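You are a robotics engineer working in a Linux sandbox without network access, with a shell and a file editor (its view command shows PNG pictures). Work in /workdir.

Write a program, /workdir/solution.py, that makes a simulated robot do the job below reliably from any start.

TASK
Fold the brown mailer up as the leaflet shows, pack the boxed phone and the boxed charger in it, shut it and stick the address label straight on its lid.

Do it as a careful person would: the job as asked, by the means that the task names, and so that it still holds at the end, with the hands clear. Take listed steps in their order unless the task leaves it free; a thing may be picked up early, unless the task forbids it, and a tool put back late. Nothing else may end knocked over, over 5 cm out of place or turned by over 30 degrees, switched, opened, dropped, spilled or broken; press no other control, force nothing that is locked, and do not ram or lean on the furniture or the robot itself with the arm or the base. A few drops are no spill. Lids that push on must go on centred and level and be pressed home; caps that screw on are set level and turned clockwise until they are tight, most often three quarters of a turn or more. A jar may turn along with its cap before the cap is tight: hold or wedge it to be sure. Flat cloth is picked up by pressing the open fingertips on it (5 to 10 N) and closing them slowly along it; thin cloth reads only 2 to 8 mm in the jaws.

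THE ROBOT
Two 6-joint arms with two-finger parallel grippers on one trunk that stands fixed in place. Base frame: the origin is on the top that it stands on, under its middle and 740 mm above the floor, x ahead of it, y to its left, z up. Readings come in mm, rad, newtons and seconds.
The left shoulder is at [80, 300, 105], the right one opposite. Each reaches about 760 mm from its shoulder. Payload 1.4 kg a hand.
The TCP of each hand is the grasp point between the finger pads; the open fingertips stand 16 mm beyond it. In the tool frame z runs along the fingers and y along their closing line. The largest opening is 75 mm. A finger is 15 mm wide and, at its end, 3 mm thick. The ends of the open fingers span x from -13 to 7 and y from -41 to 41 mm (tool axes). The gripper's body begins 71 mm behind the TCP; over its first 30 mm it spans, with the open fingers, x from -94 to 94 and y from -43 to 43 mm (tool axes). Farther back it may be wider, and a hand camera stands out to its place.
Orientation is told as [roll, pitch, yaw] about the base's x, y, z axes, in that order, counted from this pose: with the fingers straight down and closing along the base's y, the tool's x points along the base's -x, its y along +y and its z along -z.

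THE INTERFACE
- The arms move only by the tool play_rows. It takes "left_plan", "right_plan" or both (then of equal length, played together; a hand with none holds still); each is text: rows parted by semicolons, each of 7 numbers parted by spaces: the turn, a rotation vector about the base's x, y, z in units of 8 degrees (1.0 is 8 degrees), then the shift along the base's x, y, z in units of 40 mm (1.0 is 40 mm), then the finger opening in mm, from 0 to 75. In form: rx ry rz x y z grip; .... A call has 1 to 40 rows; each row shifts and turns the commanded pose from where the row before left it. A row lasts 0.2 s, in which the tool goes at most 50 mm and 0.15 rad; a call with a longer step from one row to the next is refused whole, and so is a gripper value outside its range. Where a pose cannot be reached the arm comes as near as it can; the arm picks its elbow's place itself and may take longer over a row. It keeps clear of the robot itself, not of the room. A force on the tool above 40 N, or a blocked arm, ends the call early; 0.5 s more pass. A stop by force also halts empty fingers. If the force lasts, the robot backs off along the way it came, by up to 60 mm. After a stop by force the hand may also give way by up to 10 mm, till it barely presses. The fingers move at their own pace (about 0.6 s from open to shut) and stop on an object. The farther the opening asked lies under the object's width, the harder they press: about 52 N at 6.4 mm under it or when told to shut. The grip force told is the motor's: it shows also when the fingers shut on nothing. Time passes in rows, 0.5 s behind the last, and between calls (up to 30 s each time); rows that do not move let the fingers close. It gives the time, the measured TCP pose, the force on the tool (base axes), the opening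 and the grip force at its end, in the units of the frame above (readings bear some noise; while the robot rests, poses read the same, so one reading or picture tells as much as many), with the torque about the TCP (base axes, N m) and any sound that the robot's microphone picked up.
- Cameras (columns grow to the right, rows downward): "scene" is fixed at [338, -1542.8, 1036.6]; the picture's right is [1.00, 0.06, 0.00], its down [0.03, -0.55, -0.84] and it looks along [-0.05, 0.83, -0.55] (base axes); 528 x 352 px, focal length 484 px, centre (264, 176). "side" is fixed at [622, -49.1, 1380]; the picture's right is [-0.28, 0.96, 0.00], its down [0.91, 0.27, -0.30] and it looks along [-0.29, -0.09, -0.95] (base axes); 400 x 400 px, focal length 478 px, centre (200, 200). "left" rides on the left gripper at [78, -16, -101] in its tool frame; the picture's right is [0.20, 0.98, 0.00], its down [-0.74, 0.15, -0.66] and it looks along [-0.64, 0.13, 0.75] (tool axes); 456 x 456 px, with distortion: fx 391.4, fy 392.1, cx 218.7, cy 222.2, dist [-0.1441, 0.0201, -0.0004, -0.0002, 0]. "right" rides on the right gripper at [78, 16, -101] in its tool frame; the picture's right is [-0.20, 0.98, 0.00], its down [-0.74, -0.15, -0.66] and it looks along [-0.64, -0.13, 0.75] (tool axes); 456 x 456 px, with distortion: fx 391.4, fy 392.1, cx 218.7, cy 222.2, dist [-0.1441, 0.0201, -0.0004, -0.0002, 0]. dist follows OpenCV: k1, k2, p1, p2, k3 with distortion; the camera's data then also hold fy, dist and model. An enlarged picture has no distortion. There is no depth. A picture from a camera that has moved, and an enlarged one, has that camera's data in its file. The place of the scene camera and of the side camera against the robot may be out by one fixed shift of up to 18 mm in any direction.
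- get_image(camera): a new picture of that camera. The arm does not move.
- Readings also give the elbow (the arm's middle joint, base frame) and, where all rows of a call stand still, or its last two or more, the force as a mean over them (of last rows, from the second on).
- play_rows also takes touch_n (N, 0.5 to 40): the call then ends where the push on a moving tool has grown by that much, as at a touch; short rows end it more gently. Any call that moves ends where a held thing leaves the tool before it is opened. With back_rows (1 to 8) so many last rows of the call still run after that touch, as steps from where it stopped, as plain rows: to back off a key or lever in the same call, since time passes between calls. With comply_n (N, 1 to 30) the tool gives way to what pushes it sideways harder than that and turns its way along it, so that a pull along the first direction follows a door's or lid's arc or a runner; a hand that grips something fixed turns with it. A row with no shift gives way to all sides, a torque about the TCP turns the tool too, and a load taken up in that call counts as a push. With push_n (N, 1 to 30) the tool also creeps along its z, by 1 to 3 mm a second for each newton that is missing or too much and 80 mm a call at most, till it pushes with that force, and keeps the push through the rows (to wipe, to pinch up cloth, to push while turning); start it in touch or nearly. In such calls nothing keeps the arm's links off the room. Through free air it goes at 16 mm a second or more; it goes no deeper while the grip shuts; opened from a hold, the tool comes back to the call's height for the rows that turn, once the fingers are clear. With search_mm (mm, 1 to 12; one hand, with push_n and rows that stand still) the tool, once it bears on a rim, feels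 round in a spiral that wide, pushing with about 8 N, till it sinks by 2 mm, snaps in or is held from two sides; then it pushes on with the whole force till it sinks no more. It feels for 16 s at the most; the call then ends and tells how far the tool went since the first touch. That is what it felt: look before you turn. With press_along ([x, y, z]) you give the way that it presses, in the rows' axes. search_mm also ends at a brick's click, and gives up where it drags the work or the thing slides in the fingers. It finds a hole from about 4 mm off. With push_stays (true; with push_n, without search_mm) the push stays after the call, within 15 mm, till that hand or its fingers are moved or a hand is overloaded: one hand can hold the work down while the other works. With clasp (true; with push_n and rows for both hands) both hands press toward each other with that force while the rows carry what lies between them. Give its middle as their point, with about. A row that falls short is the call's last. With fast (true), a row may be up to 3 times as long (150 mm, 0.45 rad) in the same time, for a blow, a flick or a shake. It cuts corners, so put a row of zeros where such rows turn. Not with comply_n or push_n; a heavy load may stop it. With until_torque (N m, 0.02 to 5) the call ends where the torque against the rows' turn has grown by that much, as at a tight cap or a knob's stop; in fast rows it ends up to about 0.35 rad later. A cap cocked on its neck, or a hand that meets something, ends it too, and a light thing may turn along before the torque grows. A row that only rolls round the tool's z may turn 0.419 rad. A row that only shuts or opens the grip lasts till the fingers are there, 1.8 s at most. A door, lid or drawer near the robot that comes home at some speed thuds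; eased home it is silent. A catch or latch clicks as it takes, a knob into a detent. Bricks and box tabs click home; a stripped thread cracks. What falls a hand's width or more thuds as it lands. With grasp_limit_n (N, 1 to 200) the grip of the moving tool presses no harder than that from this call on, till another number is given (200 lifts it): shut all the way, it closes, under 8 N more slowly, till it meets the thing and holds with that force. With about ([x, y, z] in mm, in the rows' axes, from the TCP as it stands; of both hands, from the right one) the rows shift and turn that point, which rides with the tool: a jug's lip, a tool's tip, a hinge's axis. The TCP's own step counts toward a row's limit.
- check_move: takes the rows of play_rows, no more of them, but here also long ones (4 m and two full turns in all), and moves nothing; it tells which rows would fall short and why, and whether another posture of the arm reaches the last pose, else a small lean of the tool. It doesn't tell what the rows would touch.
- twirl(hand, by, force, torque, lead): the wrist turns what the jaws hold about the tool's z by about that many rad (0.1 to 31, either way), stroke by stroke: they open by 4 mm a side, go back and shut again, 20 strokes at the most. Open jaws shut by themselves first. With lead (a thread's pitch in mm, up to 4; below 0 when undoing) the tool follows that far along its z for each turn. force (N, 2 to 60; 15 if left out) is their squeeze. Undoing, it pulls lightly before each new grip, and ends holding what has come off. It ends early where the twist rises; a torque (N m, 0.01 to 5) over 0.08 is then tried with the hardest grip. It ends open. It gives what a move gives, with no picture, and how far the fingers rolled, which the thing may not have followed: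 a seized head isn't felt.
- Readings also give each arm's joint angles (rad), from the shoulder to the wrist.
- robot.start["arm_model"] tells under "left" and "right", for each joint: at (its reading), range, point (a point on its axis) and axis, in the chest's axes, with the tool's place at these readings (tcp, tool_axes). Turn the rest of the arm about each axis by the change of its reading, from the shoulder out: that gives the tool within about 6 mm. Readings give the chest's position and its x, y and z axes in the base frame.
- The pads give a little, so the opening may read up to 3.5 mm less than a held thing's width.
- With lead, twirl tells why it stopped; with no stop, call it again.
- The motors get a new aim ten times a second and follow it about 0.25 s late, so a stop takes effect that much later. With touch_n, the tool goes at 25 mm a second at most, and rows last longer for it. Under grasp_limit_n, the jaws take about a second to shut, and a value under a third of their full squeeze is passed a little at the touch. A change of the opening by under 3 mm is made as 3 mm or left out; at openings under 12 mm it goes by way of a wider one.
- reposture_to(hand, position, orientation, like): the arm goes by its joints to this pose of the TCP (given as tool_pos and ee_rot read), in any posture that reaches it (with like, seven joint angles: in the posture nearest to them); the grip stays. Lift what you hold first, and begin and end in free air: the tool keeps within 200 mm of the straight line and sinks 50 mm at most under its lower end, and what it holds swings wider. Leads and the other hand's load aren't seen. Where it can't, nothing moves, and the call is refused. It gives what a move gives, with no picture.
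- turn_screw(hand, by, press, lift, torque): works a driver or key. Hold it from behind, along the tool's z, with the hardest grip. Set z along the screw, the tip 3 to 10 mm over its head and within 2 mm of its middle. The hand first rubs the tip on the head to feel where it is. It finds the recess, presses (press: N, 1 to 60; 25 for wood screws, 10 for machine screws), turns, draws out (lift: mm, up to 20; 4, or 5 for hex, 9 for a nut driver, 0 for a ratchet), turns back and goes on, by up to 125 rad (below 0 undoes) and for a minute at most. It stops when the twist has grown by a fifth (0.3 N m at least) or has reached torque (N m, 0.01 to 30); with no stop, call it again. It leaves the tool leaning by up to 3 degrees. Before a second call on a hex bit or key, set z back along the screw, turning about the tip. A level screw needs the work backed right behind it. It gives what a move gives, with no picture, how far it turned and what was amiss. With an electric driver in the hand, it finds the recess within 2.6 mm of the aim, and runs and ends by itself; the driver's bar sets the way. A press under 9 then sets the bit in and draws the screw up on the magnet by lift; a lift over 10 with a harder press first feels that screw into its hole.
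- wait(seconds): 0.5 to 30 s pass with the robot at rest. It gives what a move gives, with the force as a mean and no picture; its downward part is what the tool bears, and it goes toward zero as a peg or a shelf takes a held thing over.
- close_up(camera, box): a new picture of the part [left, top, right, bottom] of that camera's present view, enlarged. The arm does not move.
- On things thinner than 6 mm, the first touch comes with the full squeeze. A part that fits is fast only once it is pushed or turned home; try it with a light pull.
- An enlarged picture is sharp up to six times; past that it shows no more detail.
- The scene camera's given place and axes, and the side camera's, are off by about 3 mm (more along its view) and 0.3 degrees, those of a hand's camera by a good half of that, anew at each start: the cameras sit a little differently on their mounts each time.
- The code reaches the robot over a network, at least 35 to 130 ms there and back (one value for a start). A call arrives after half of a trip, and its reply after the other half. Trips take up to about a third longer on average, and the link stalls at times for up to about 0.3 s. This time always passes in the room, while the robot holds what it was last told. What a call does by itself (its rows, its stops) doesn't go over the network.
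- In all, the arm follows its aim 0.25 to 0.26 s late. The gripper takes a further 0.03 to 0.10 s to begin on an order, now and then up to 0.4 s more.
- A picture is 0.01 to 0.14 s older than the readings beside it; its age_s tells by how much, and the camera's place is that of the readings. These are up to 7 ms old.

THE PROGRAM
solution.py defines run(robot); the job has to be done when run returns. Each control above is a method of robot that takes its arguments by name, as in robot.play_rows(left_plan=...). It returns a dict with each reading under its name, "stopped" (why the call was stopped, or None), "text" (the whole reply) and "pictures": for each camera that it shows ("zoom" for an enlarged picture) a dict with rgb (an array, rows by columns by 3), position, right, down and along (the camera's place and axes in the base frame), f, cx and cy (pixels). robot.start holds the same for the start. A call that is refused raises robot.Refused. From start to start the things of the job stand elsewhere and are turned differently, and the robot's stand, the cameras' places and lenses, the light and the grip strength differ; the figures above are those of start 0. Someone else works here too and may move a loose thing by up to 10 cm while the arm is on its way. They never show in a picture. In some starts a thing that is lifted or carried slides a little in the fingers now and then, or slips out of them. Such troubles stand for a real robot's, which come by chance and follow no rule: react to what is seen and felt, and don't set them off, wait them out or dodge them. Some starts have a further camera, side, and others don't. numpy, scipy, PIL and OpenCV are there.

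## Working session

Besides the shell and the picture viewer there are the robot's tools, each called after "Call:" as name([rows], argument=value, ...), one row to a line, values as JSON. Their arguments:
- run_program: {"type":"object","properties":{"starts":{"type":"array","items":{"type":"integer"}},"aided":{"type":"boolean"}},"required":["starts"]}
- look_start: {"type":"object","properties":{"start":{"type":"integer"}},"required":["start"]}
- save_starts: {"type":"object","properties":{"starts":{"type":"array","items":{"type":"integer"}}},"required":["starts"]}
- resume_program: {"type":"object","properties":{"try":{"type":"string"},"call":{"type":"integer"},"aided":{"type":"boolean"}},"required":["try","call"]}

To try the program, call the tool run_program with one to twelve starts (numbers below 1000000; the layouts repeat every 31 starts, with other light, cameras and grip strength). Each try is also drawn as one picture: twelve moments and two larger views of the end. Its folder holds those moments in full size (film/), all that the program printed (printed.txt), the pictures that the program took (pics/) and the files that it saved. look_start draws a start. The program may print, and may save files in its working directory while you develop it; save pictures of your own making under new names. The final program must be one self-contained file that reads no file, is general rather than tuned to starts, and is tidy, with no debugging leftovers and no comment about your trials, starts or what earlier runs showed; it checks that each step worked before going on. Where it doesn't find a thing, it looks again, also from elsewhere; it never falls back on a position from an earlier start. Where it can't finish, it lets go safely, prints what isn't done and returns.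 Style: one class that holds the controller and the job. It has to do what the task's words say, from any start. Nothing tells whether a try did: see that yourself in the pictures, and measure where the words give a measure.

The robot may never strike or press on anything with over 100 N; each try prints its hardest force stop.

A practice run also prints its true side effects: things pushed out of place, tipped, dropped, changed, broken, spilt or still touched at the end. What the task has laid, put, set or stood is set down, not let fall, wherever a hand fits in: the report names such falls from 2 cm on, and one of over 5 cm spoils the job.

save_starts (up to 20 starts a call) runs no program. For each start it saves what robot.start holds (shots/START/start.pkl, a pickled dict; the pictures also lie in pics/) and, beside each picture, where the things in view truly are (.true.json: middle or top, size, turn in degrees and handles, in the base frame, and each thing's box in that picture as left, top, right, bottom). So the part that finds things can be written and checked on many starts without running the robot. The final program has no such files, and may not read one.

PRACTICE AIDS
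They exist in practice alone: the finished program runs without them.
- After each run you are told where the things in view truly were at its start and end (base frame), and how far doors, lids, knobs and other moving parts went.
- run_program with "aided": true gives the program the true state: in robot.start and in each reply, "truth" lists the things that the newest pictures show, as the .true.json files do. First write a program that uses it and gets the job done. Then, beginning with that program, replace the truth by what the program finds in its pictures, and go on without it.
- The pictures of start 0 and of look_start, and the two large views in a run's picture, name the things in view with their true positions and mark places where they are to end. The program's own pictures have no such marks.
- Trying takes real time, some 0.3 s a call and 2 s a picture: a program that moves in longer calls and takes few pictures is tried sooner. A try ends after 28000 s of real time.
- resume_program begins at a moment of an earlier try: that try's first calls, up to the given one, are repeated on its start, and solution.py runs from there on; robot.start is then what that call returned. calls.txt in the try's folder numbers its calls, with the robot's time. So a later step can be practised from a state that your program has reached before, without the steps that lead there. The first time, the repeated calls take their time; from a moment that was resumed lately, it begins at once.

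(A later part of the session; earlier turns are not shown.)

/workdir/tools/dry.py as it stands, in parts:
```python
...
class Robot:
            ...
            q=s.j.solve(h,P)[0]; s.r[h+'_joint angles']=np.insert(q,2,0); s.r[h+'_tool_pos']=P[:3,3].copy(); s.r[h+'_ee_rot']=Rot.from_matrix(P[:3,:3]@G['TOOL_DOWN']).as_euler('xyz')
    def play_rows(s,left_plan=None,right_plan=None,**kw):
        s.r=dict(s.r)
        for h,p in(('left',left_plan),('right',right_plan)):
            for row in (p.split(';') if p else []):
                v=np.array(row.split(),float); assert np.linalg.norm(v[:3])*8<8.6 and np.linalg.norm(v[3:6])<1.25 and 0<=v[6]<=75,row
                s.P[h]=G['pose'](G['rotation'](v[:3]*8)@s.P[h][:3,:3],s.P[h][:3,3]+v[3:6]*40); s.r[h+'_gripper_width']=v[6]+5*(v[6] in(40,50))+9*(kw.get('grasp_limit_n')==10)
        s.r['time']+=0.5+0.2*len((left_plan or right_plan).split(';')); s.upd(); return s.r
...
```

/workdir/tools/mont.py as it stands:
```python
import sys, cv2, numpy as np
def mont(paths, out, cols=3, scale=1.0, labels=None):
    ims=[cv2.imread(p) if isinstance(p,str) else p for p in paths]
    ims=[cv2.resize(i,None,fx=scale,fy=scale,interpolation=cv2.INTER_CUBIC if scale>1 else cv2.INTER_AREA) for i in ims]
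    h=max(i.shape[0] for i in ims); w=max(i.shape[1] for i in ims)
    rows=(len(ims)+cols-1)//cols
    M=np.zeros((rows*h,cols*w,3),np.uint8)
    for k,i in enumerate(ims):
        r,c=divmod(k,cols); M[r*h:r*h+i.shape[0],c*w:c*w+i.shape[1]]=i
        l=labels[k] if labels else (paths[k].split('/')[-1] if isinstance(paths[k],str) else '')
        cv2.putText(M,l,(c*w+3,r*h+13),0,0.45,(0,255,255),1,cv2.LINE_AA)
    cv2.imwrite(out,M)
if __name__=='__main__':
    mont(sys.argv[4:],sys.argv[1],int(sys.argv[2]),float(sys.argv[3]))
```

View /workdir/runs/119_start5018/film.png

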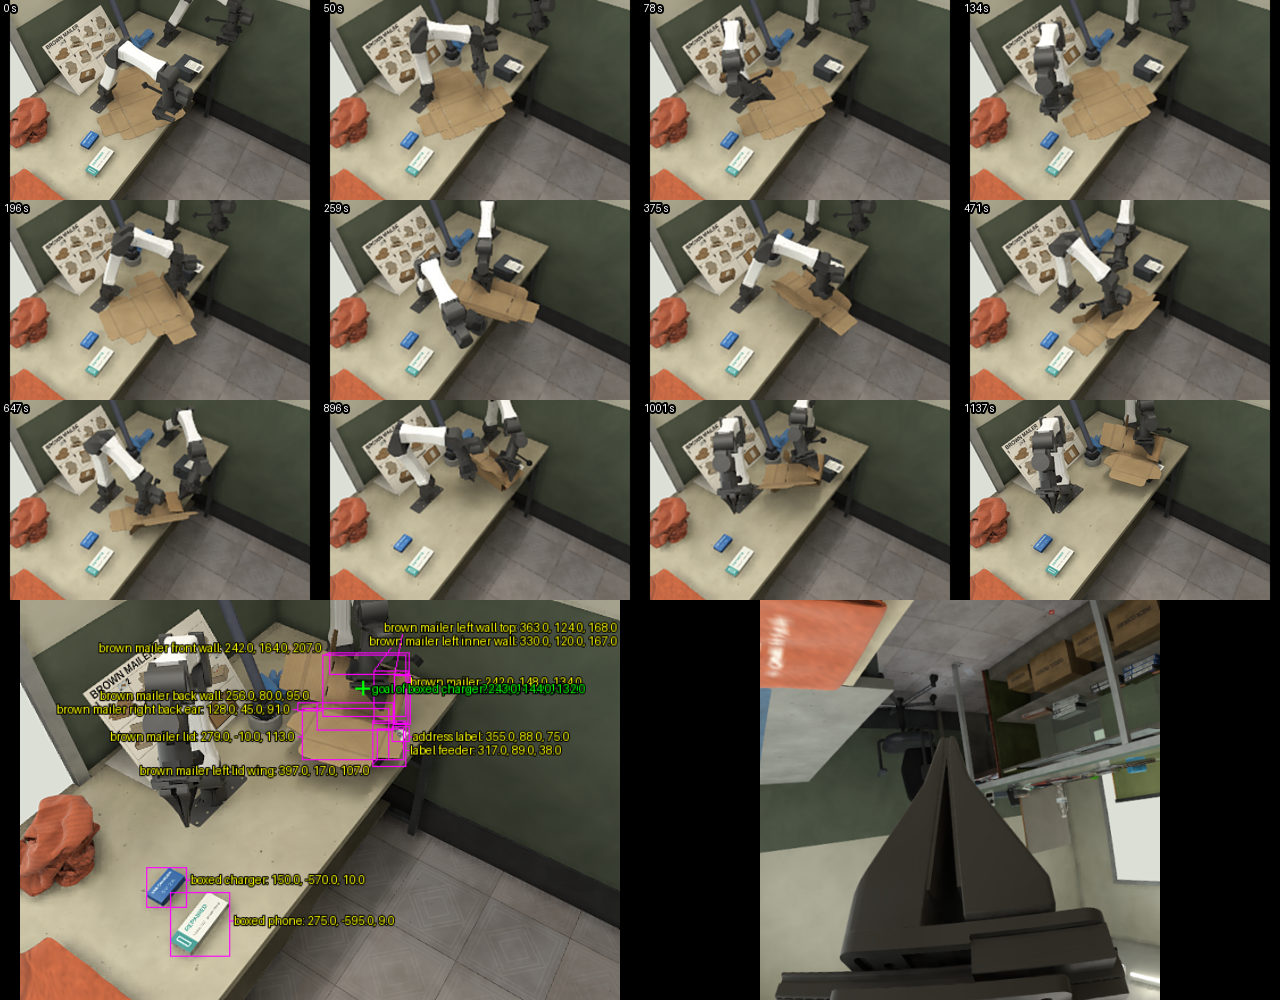

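View /workdir/runs/119_start5021/film.png

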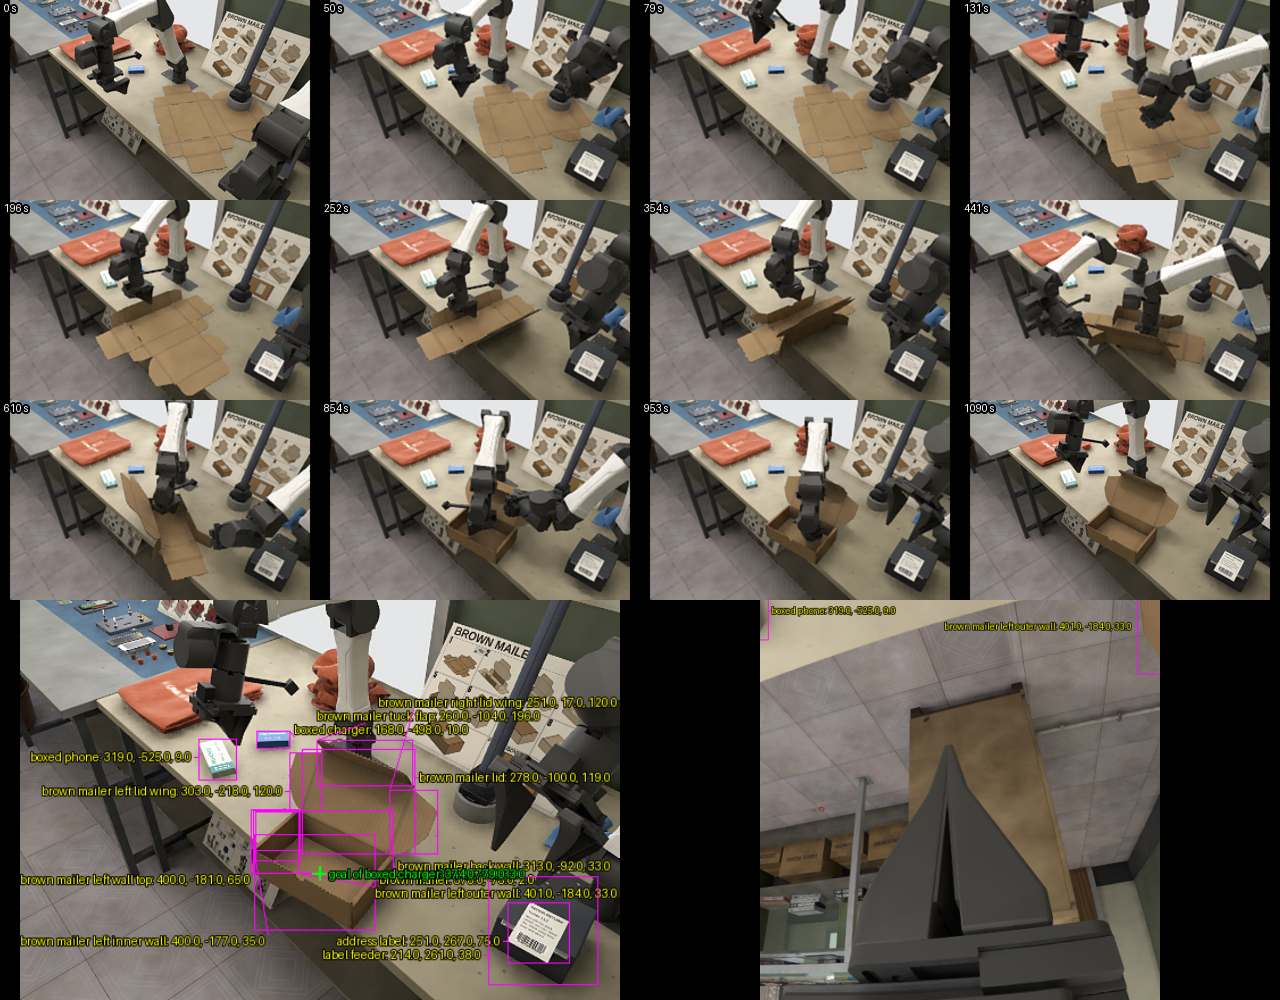

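```bash
cd /workdir; P=runs/119_start5018/pics; Q=runs/119_start429/pics; python3 tools/mont.py view/a.png 5 0.8 $P/280_zoom.png $P/281_zoom.png $P/345_zoom.png $P/346_zoom.png $P/349_zoom.png $P/406_zoom.png $P/407_zoom.png $P/409_zoom.png $Q/498_zoom.png $Q/499_zoom.png $Q/510_zoom.png $Q/511_zoom.png $Q/513_right.png $Q/514_zoom.png $Q/515_zoom.png $Q/525_zoom.png $Q/528_zoom.png $Q/529_zoom.png $Q/540_zoom.png $Q/541_zoom.png; tail -42 runs/119_start429/calls.txt | tr '\n' ';'; echo; sed -n 248,375p runs/119_start5018/calls.txt | cut -d' ' -f1,2,4| sed 's/play_rows/p/' | tr '\n' ';'; echo; sed -n 360,471p runs/119_start5021/calls.txt | cut -d' ' -f1,2,4| sed 's/play_rows/p/' | tr '\n' ';'; cat $Q/513_right.json | head -c 600; ls runs/119_start5012/pics | grep -v json | tail -40 | tr '\n' ' '
```

```text
450 1090.0 s close_up;451 1091.6 s play_rows;452 1092.5 s play_rows;453 1098.9 s play_rows;454 1099.8 s play_rows;455 1101.4 s play_rows;456 1105.2 s play_rows;457 1105.3 s close_up;458 1105.3 s close_up;459 1112.2 s play_rows;460 1112.2 s get_image;461 1112.3 s close_up;462 1112.4 s close_up;463 1115.5 s play_rows;464 1116.2 s play_rows;465 1118.1 s play_rows;466 1120.5 s play_rows;467 1130.0 s play_rows;468 1135.9 s play_rows;469 1145.9 s play_rows;470 1146.7 s play_rows;471 1146.7 s close_up;472 1156.3 s play_rows;473 1157.1 s play_rows;474 1157.2 s close_up;475 1157.2 s close_up;476 1164.2 s close_up;477 1164.3 s close_up;478 1171.2 s close_up;479 1171.3 s close_up;480 1177.8 s close_up;481 1177.9 s close_up;482 1184.0 s close_up;483 1184.0 s close_up;484 1191.0 s close_up;485 1191.1 s close_up;486 1197.8 s close_up;487 1197.9 s close_up;488 1207.4 s play_rows;489 1210.0 s play_rows;490 1211.0 s play_rows;491 1212.5 s play_rows;
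248 600.2 p;249 602.0 p;250 604.6 p;251 605.5 p;252 614.1 p;253 622.8 p;254 626.2 p;255 628.5 p;256 629.5 p;257 630.7 p;258 631.7 p;259 632.5 p;260 633.8 p;261 634.6 p;262 636.2 p;263 637.2 p;264 638.7 p;265 640.3 p;266 641.1 p;267 641.9 p;268 644.5 p;269 647.1 p;270 652.7 wait;271 653.7 p;272 655.5 p;273 656.4 p;274 657.2 p;275 658.4 p;276 659.2 p;277 660.0 p;278 660.8 p;279 662.4 p;280 664.0 p;281 665.1 p;282 666.5 p;283 669.7 p;284 675.6 p;285 677.2 p;286 683.9 p;287 685.7 p;288 689.9 p;289 691.3 p;290 698.5 p;291 700.4 p;292 702.0 p;293 703.6 p;294 705.2 p;295 707.0 p;296 708.9 p;297 711.8 p;298 713.6 p;299 717.1 p;300 717.9 p;301 720.9 p;302 721.0 close_up;303 721.2 close_up;304 727.3 p;305 728.1 p;306 728.2 close_up;307 730.0 p;308 731.8 p;309 733.6 p;310 735.5 p;311 738.1 p;312 738.9 p;313 741.9 p;314 743.5 p;315 744.5 p;316 745.4 p;317 746.6 p;318 747.6 p;319 748.6 p;320 750.4 p;321 751.4 p;322 752.2 p;323 753.2 p;324 754.1 p;325 754.9 p;326 756.9 p;327 759.7 p;328 765.3 wait;329 766.3 p;330 768.0 p;331 768.8 p;332 769.6 p;333 770.8 p;334 771.6 p;335 772.4 p;336 773.2 p;337 774.8 p;338 776.5 p;339 778.5 p;340 779.7 p;341 781.5 p;342 783.1 p;343 784.7 p;344 786.8 p;345 788.2 p;346 793.0 p;347 794.2 p;348 801.2 p;349 802.4 p;350 804.0 p;351 805.7 p;352 807.3 p;353 809.1 p;354 810.3 p;355 813.2 p;356 815.0 p;357 818.5 p;358 819.3 p;359 821.8 p;360 822.6 p;361 822.7 close_up;362 822.8 close_up;363 827.4 close_up;364 827.5 close_up;365 832.7 p;366 833.5 p;367 833.6 get_image;368 846.9 p;369 847.7 p;370 847.8 close_up;371 847.9 close_up;372 852.8 p;373 854.0 p;374 854.1 get_image;375 864.8 close_up;
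360 825.3 p;361 827.2 p;362 829.0 p;363 830.9 p;364 835.4 p;365 836.2 p;366 843.6 p;367 854.3 wait;368 859.0 p;369 860.8 p;370 867.2 p;371 868.0 p;372 868.2 close_up;373 868.3 close_up;374 876.1 p;375 877.1 p;376 877.3 close_up;377 879.4 p;378 881.2 p;379 883.0 p;380 884.9 p;381 889.9 p;382 890.8 p;383 892.0 p;384 893.0 p;385 894.8 p;386 903.8 p;387 904.6 p;388 908.8 p;389 909.0 close_up;390 909.1 close_up;391 915.2 p;392 916.0 p;393 916.2 close_up;394 918.2 p;395 920.1 p;396 922.0 p;397 923.8 p;398 928.2 p;399 929.0 p;400 930.1 p;401 931.0 p;402 932.6 p;403 937.6 p;404 938.4 p;405 943.4 p;406 944.2 p;407 944.4 close_up;408 944.5 close_up;409 951.0 p;410 951.1 close_up;411 953.2 p;412 955.1 p;413 957.0 p;414 958.8 p;415 963.3 p;416 964.5 p;417 965.4 p;418 967.0 p;419 971.8 p;420 975.9 p;421 976.1 close_up;422 976.2 close_up;423 983.9 p;424 984.7 p;425 984.9 close_up;426 987.0 p;427 988.8 p;428 990.6 p;429 992.5 p;430 998.4 p;431 999.5 p;432 1000.4 p;433 1002.0 p;434 1008.3 p;435 1013.9 p;436 1014.7 p;437 1014.9 close_up;438 1015.0 close_up;439 1022.5 p;440 1022.7 close_up;441 1024.8 p;442 1026.6 p;443 1028.5 p;444 1030.3 p;445 1035.7 p;446 1036.6 p;447 1037.8 p;448 1038.6 p;449 1040.2 p;450 1045.2 p;451 1046.0 p;452 1052.0 p;453 1052.8 p;454 1053.0 close_up;455 1053.2 close_up;456 1061.0 p;457 1061.9 p;458 1062.0 close_up;459 1064.1 p;460 1066.0 p;461 1067.8 p;462 1069.6 p;463 1074.5 p;464 1075.8 p;465 1076.6 p;466 1078.5 p;467 1083.8 p;468 1084.7 p;469 1089.7 p;470 1089.8 close_up;471 1090.0 close_up;{"position": [197.6, -644.7, 182.9], "right": [-0.3564, 0.9342, -0.0176], "down": [0.7251, 0.2884, 0.6253], "along": [0.5892, 0.2102, -0.7802], "f": 391.4, "cx": 218.7, "cy": 222.2, "fy": 392.1, "dist": [-0.1441, 0.0201, -0.0004, -0.0002, 0], "model": "radial", "age_s": 0.034}492_zoom.png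 493_zoom.png 495_zoom.png 504_zoom.png 505_zoom.png 508_zoom.png 528_zoom.png 529_zoom.png 532_zoom.png 540_zoom.png 541_zoom.png 543_right.png 544_zoom.png 545_zoom.png 551_zoom.png 558_zoom.png 559_zoom.png 561_right.png 562_zoom.png 563_zoom.png 570_zoom.png 576_zoom.png 577_zoom.png 579_zoom.png 585_zoom.png 586_zoom.png 590_zoom.png 611_zoom.png 612_zoom.png 616_right.png 617_zoom.png 618_zoom.png 626_zoom.png 628_zoom.png 629_zoom.png 645_zoom.png 646_zoom.png 648_zoom.png 652_zoom.png 653_zoom.png 
```

View /workdir/view/a.png

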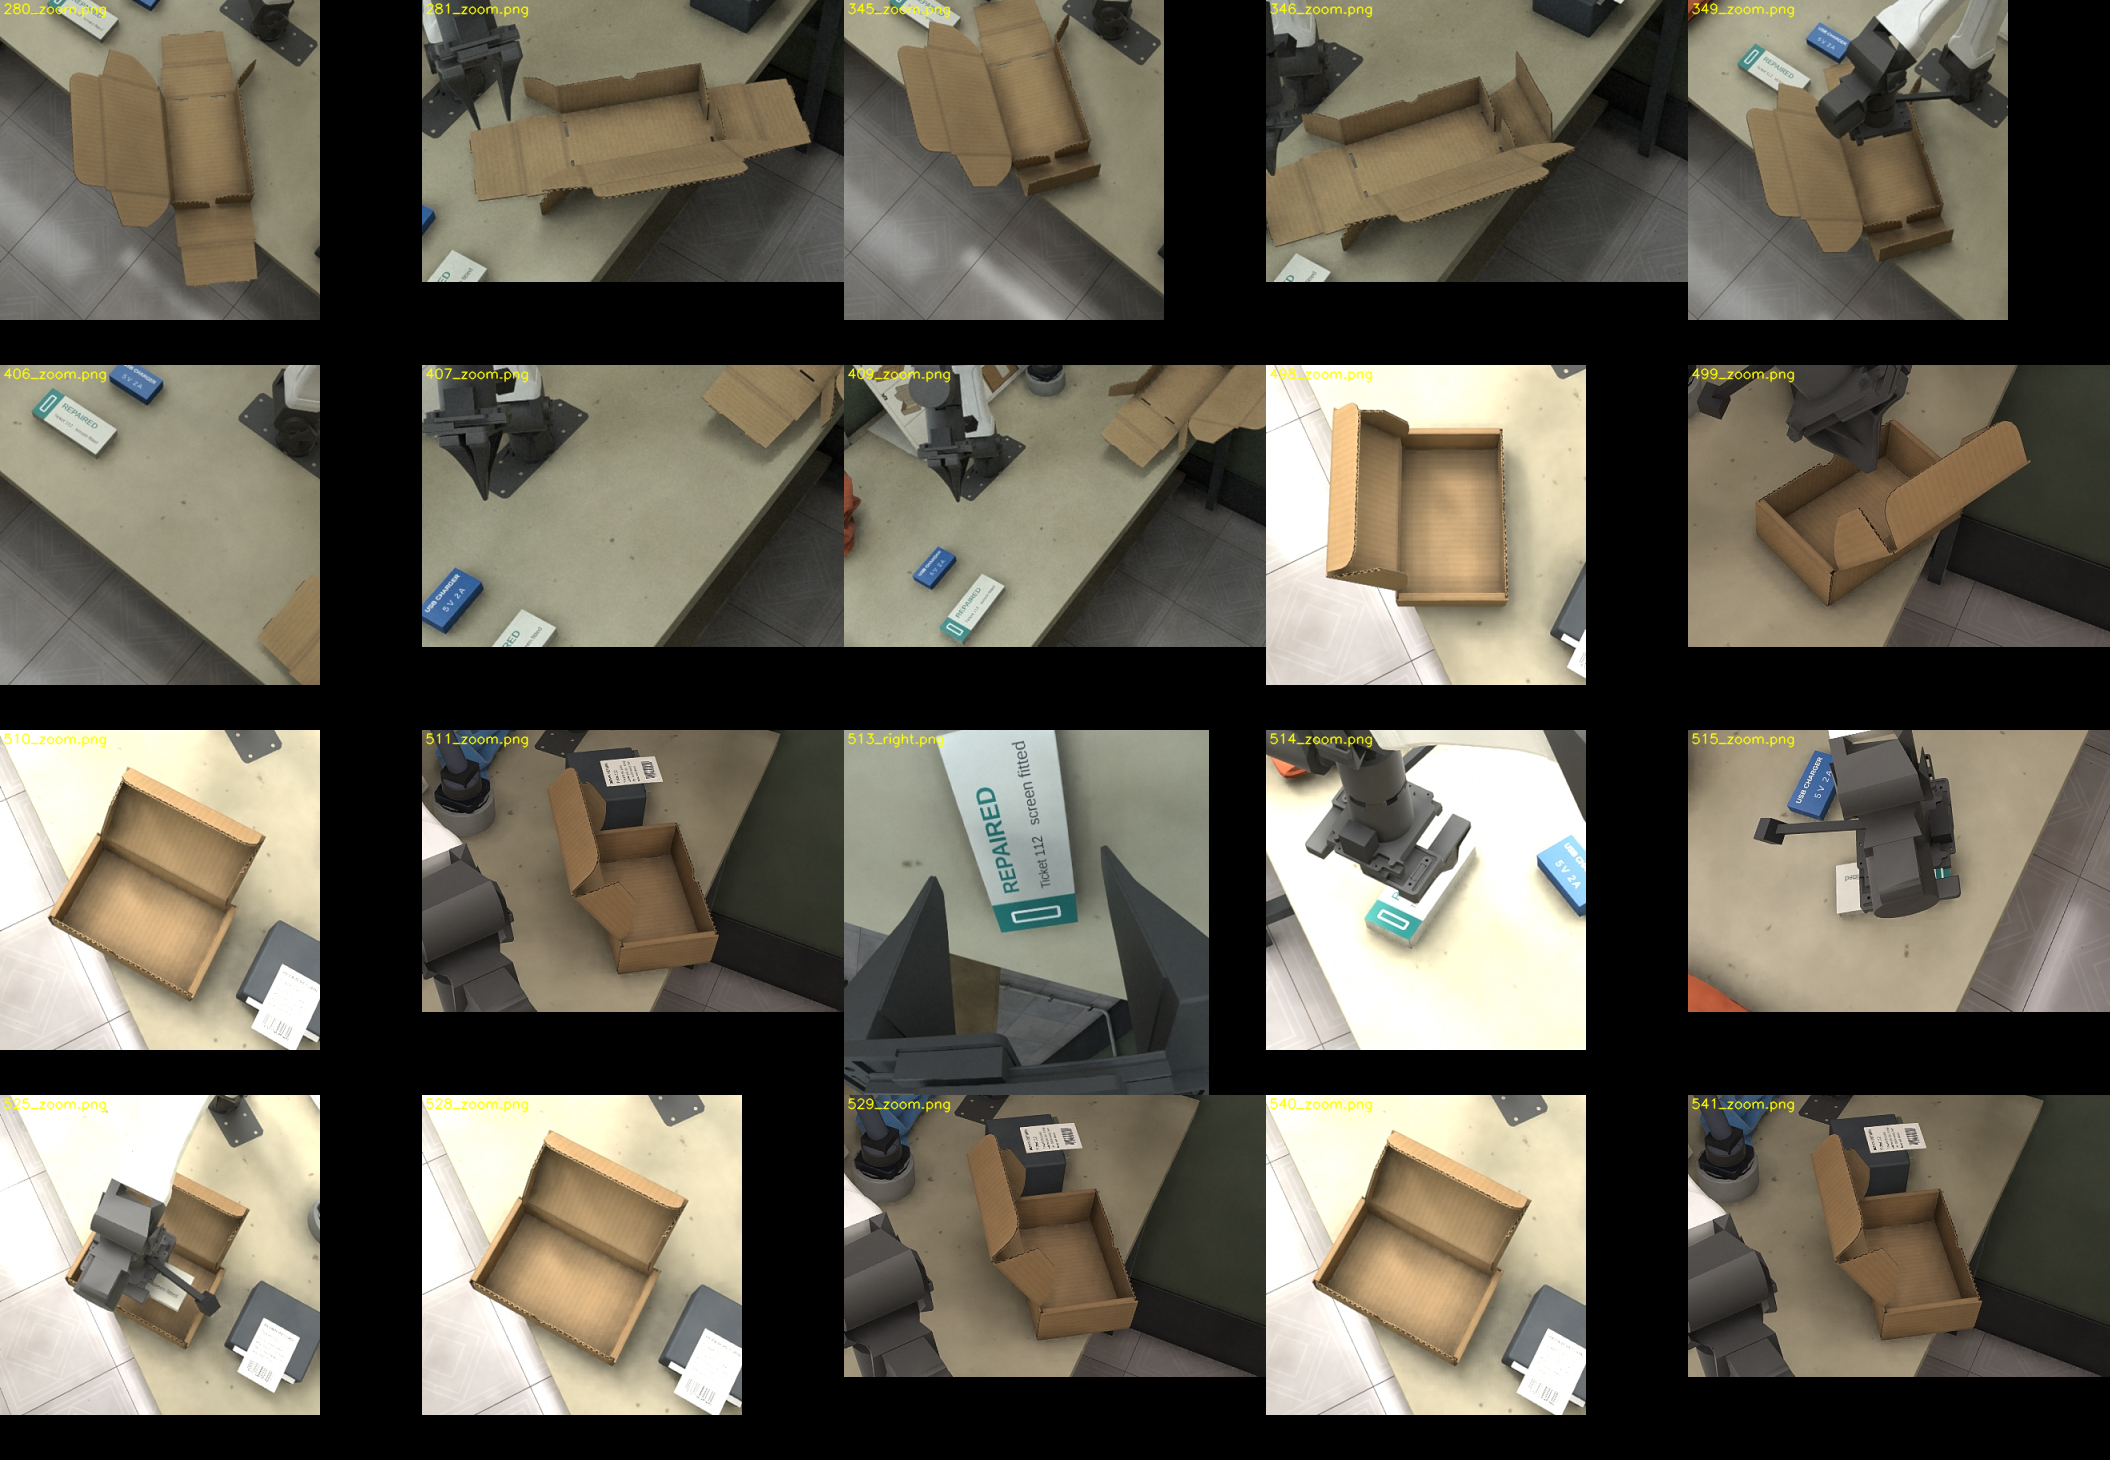

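View /workdir/runs/119_start5012/film.png

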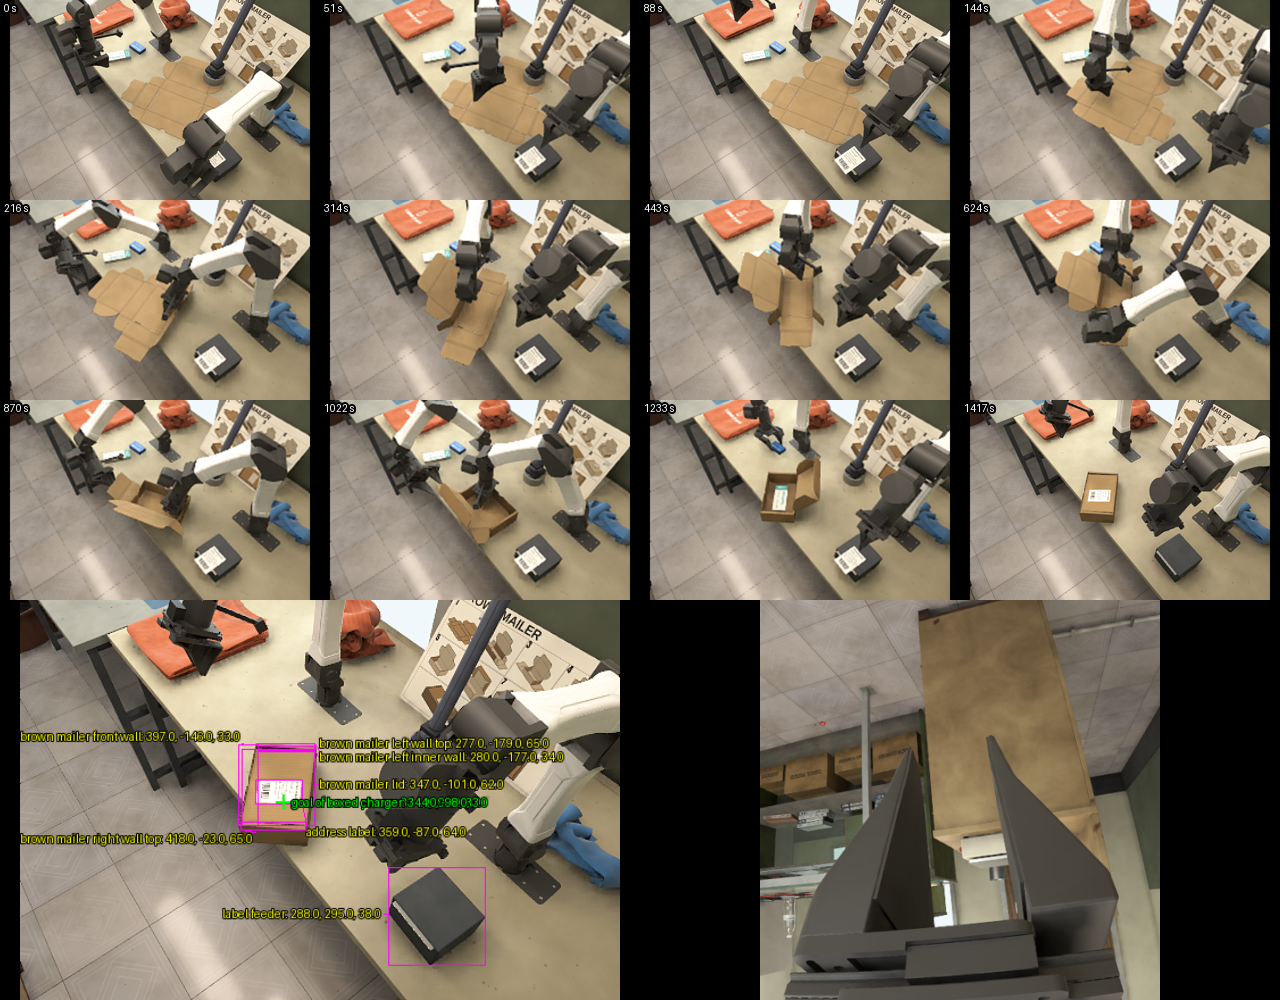

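```bash
cd /workdir; sed -n 85,185p src/e_find.py
```

```text
    def find_table(self, views):
        """Find the table's front edge, and its left end, where the wall stands."""
        self.edge = self.find_edge(views, [(0, -650), (0, self.wall)], (1, 0), range(250, 600, 4)) or self.edge
        ends = [(min(self.edge, 600), 0), (-50, 0)]
        self.wall = self.find_edge(views, ends, (0, 1), range(400, 1000, 4)) or self.wall

    def settle_thing(self, name, views, frame):
        """Lay a thing's outline on the edges near a pose; returns how well the views show it there, and its pose.

        Parts that no view covers count less against it than parts that are seen to be missing.
        """
        motions = frame @ flat_pose(*grid(*[range(-15, 16, 3)] * 2, range(-16, 17, 4)).T) @ inverse(frame)
        frame = self.search(views, lambda view: self.thing_outline(name, frame, view, 16), motions, 4)[0] @ frame

        def outline(view, change=(0, 0, 0)):
            return self.thing_outline(name, frame @ flat_pose(*change), view)

        frame = frame @ flat_pose(*self.fit(views, outline, (6, 6, 6), (6, 3))[0])
        strengths = np.hstack([self.contrast(view, outline(view), np.linspace(-2, 2, 5), 2.0)[0] for view in views])
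        weights = np.where(np.isfinite(strengths).any(1), 1, 0.3)
        return np.average(np.clip(np.nan_to_num(strengths).max(1), 0, 1), weights=weights), frame

    def match_thing(self, name, views, near=None):
        """The pose in which some views show a thing, on the whole table or near a pose; None if they don't."""
        frame, sweep = WORLD, grid(range(40, 460, 12), range(-850, 620, 12), range(0, 360, 18))
        if near is not None:
            frame, sweep = near, grid(*[range(-130, 131, 10)] * 2, range(-84, 85, 12))
        frames, fits = self.search(views, lambda _: self.thing_outline(name, frame, None, 16),
                                   frame @ flat_pose(*sweep.T) @ inverse(frame), 9) @ frame, []
        for _ in range(6):
            fits.append(self.settle_thing(name, views, frames[0]))
            frames = frames[norm(apply(frames, (50, 0, 0)) - apply(frames[0], (50, 0, 0)))
                            + norm((frames - frames[0])[:, :3, 3]) > 40]
        support, frame = self.settle_thing(name, views, max(fits, key=lambda fit: fit[0])[1])
        return frame if support > 0.7 else None

    def place_thing(self, name, frame):
        self.things[name] = frame
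        if name == 'label':
            self.things['feeder'] = frame @ shift((-LABEL_ON_FEEDER, 0, 0))

    def find_thing(self, name, views, near=None):
        """Note where some views show a thing, or forget its place; returns whether they show it."""
        frame = self.match_thing(name, views, near)
        self.things.pop(name, None)
        if frame is not None:
            self.place_thing(name, frame)
        return frame is not None

    def seek(self, name):
        """Look for a thing on one stretch of the table after another, first from afar and then from the hands."""
        views, stretches = [], [grid(range(80, 400, 40), range(y - 150, y + 151, 50), [20]) for y in (-500, 300, -100)]
        for points in stretches:
            self.clear_view(points)
            views += [self.zoom(camera, points, 150) for camera in self.fixed_cameras]
            if self.find_thing(name, views):
                return True
        for points in stretches * 2:
            views += self.watch(points)
            if self.find_thing(name, views):
                return True
        return False

    def study_blank(self):
        """Learn the arms' and the cameras' errors from views of the blank, and return whether it lay still."""
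        points = self.mailer_points()[::6]
        self.clear_view(points)
        views = [self.zoom(camera, points) for camera in self.fixed_cameras]
        for hand in HANDS:
            for viewpoint in self.viewpoints(hand, points, 8):
                with suppress(RuntimeError):
                    self.travel(hand, viewpoint, 0)
                    views.append(self.snap(hand))
            self.park(hand, points)
        self.calibrate(views, (30, 20, 12, 6, 3))
        good = self.calibrate(views, (10, 5, 3))
        for view in views:
            self.learn_tone(view)
        self.find_table(views)
        return len(good) > len(views) / 2 and self.in_place()

    def survey(self):
        """Find the blank, learn the errors from it, and find the table's edge and the things."""
        first = views = [self.view(camera, self.cameras[camera]) for camera in self.fixed_cameras]
        for _ in range(3):
            if any(map(self.find_blank, views)):
                self.find_table(views)
                if self.study_blank():
                    break
            self.clear_view(grid(range(100, 400, 40), range(-400, 401, 50), [0]))
            first = views = [self.snap(camera) for camera in self.fixed_cameras]
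        else:
            raise RuntimeError('the flat mailer was not found')
        views = first + [self.snap(camera) for camera in self.fixed_cameras]
        for view in views:
            view.eye = self.eye(view)
        self.backdrop = [self.learn_tone(view) for view in views]
        self.find_table(views)
        for name in ('phone', 'charger', 'label'):
            require(self.find_thing(name, views) or self.seek(name) or self.seek(name), f'the {name} was not found')
        self.last_seen = self.state()
```

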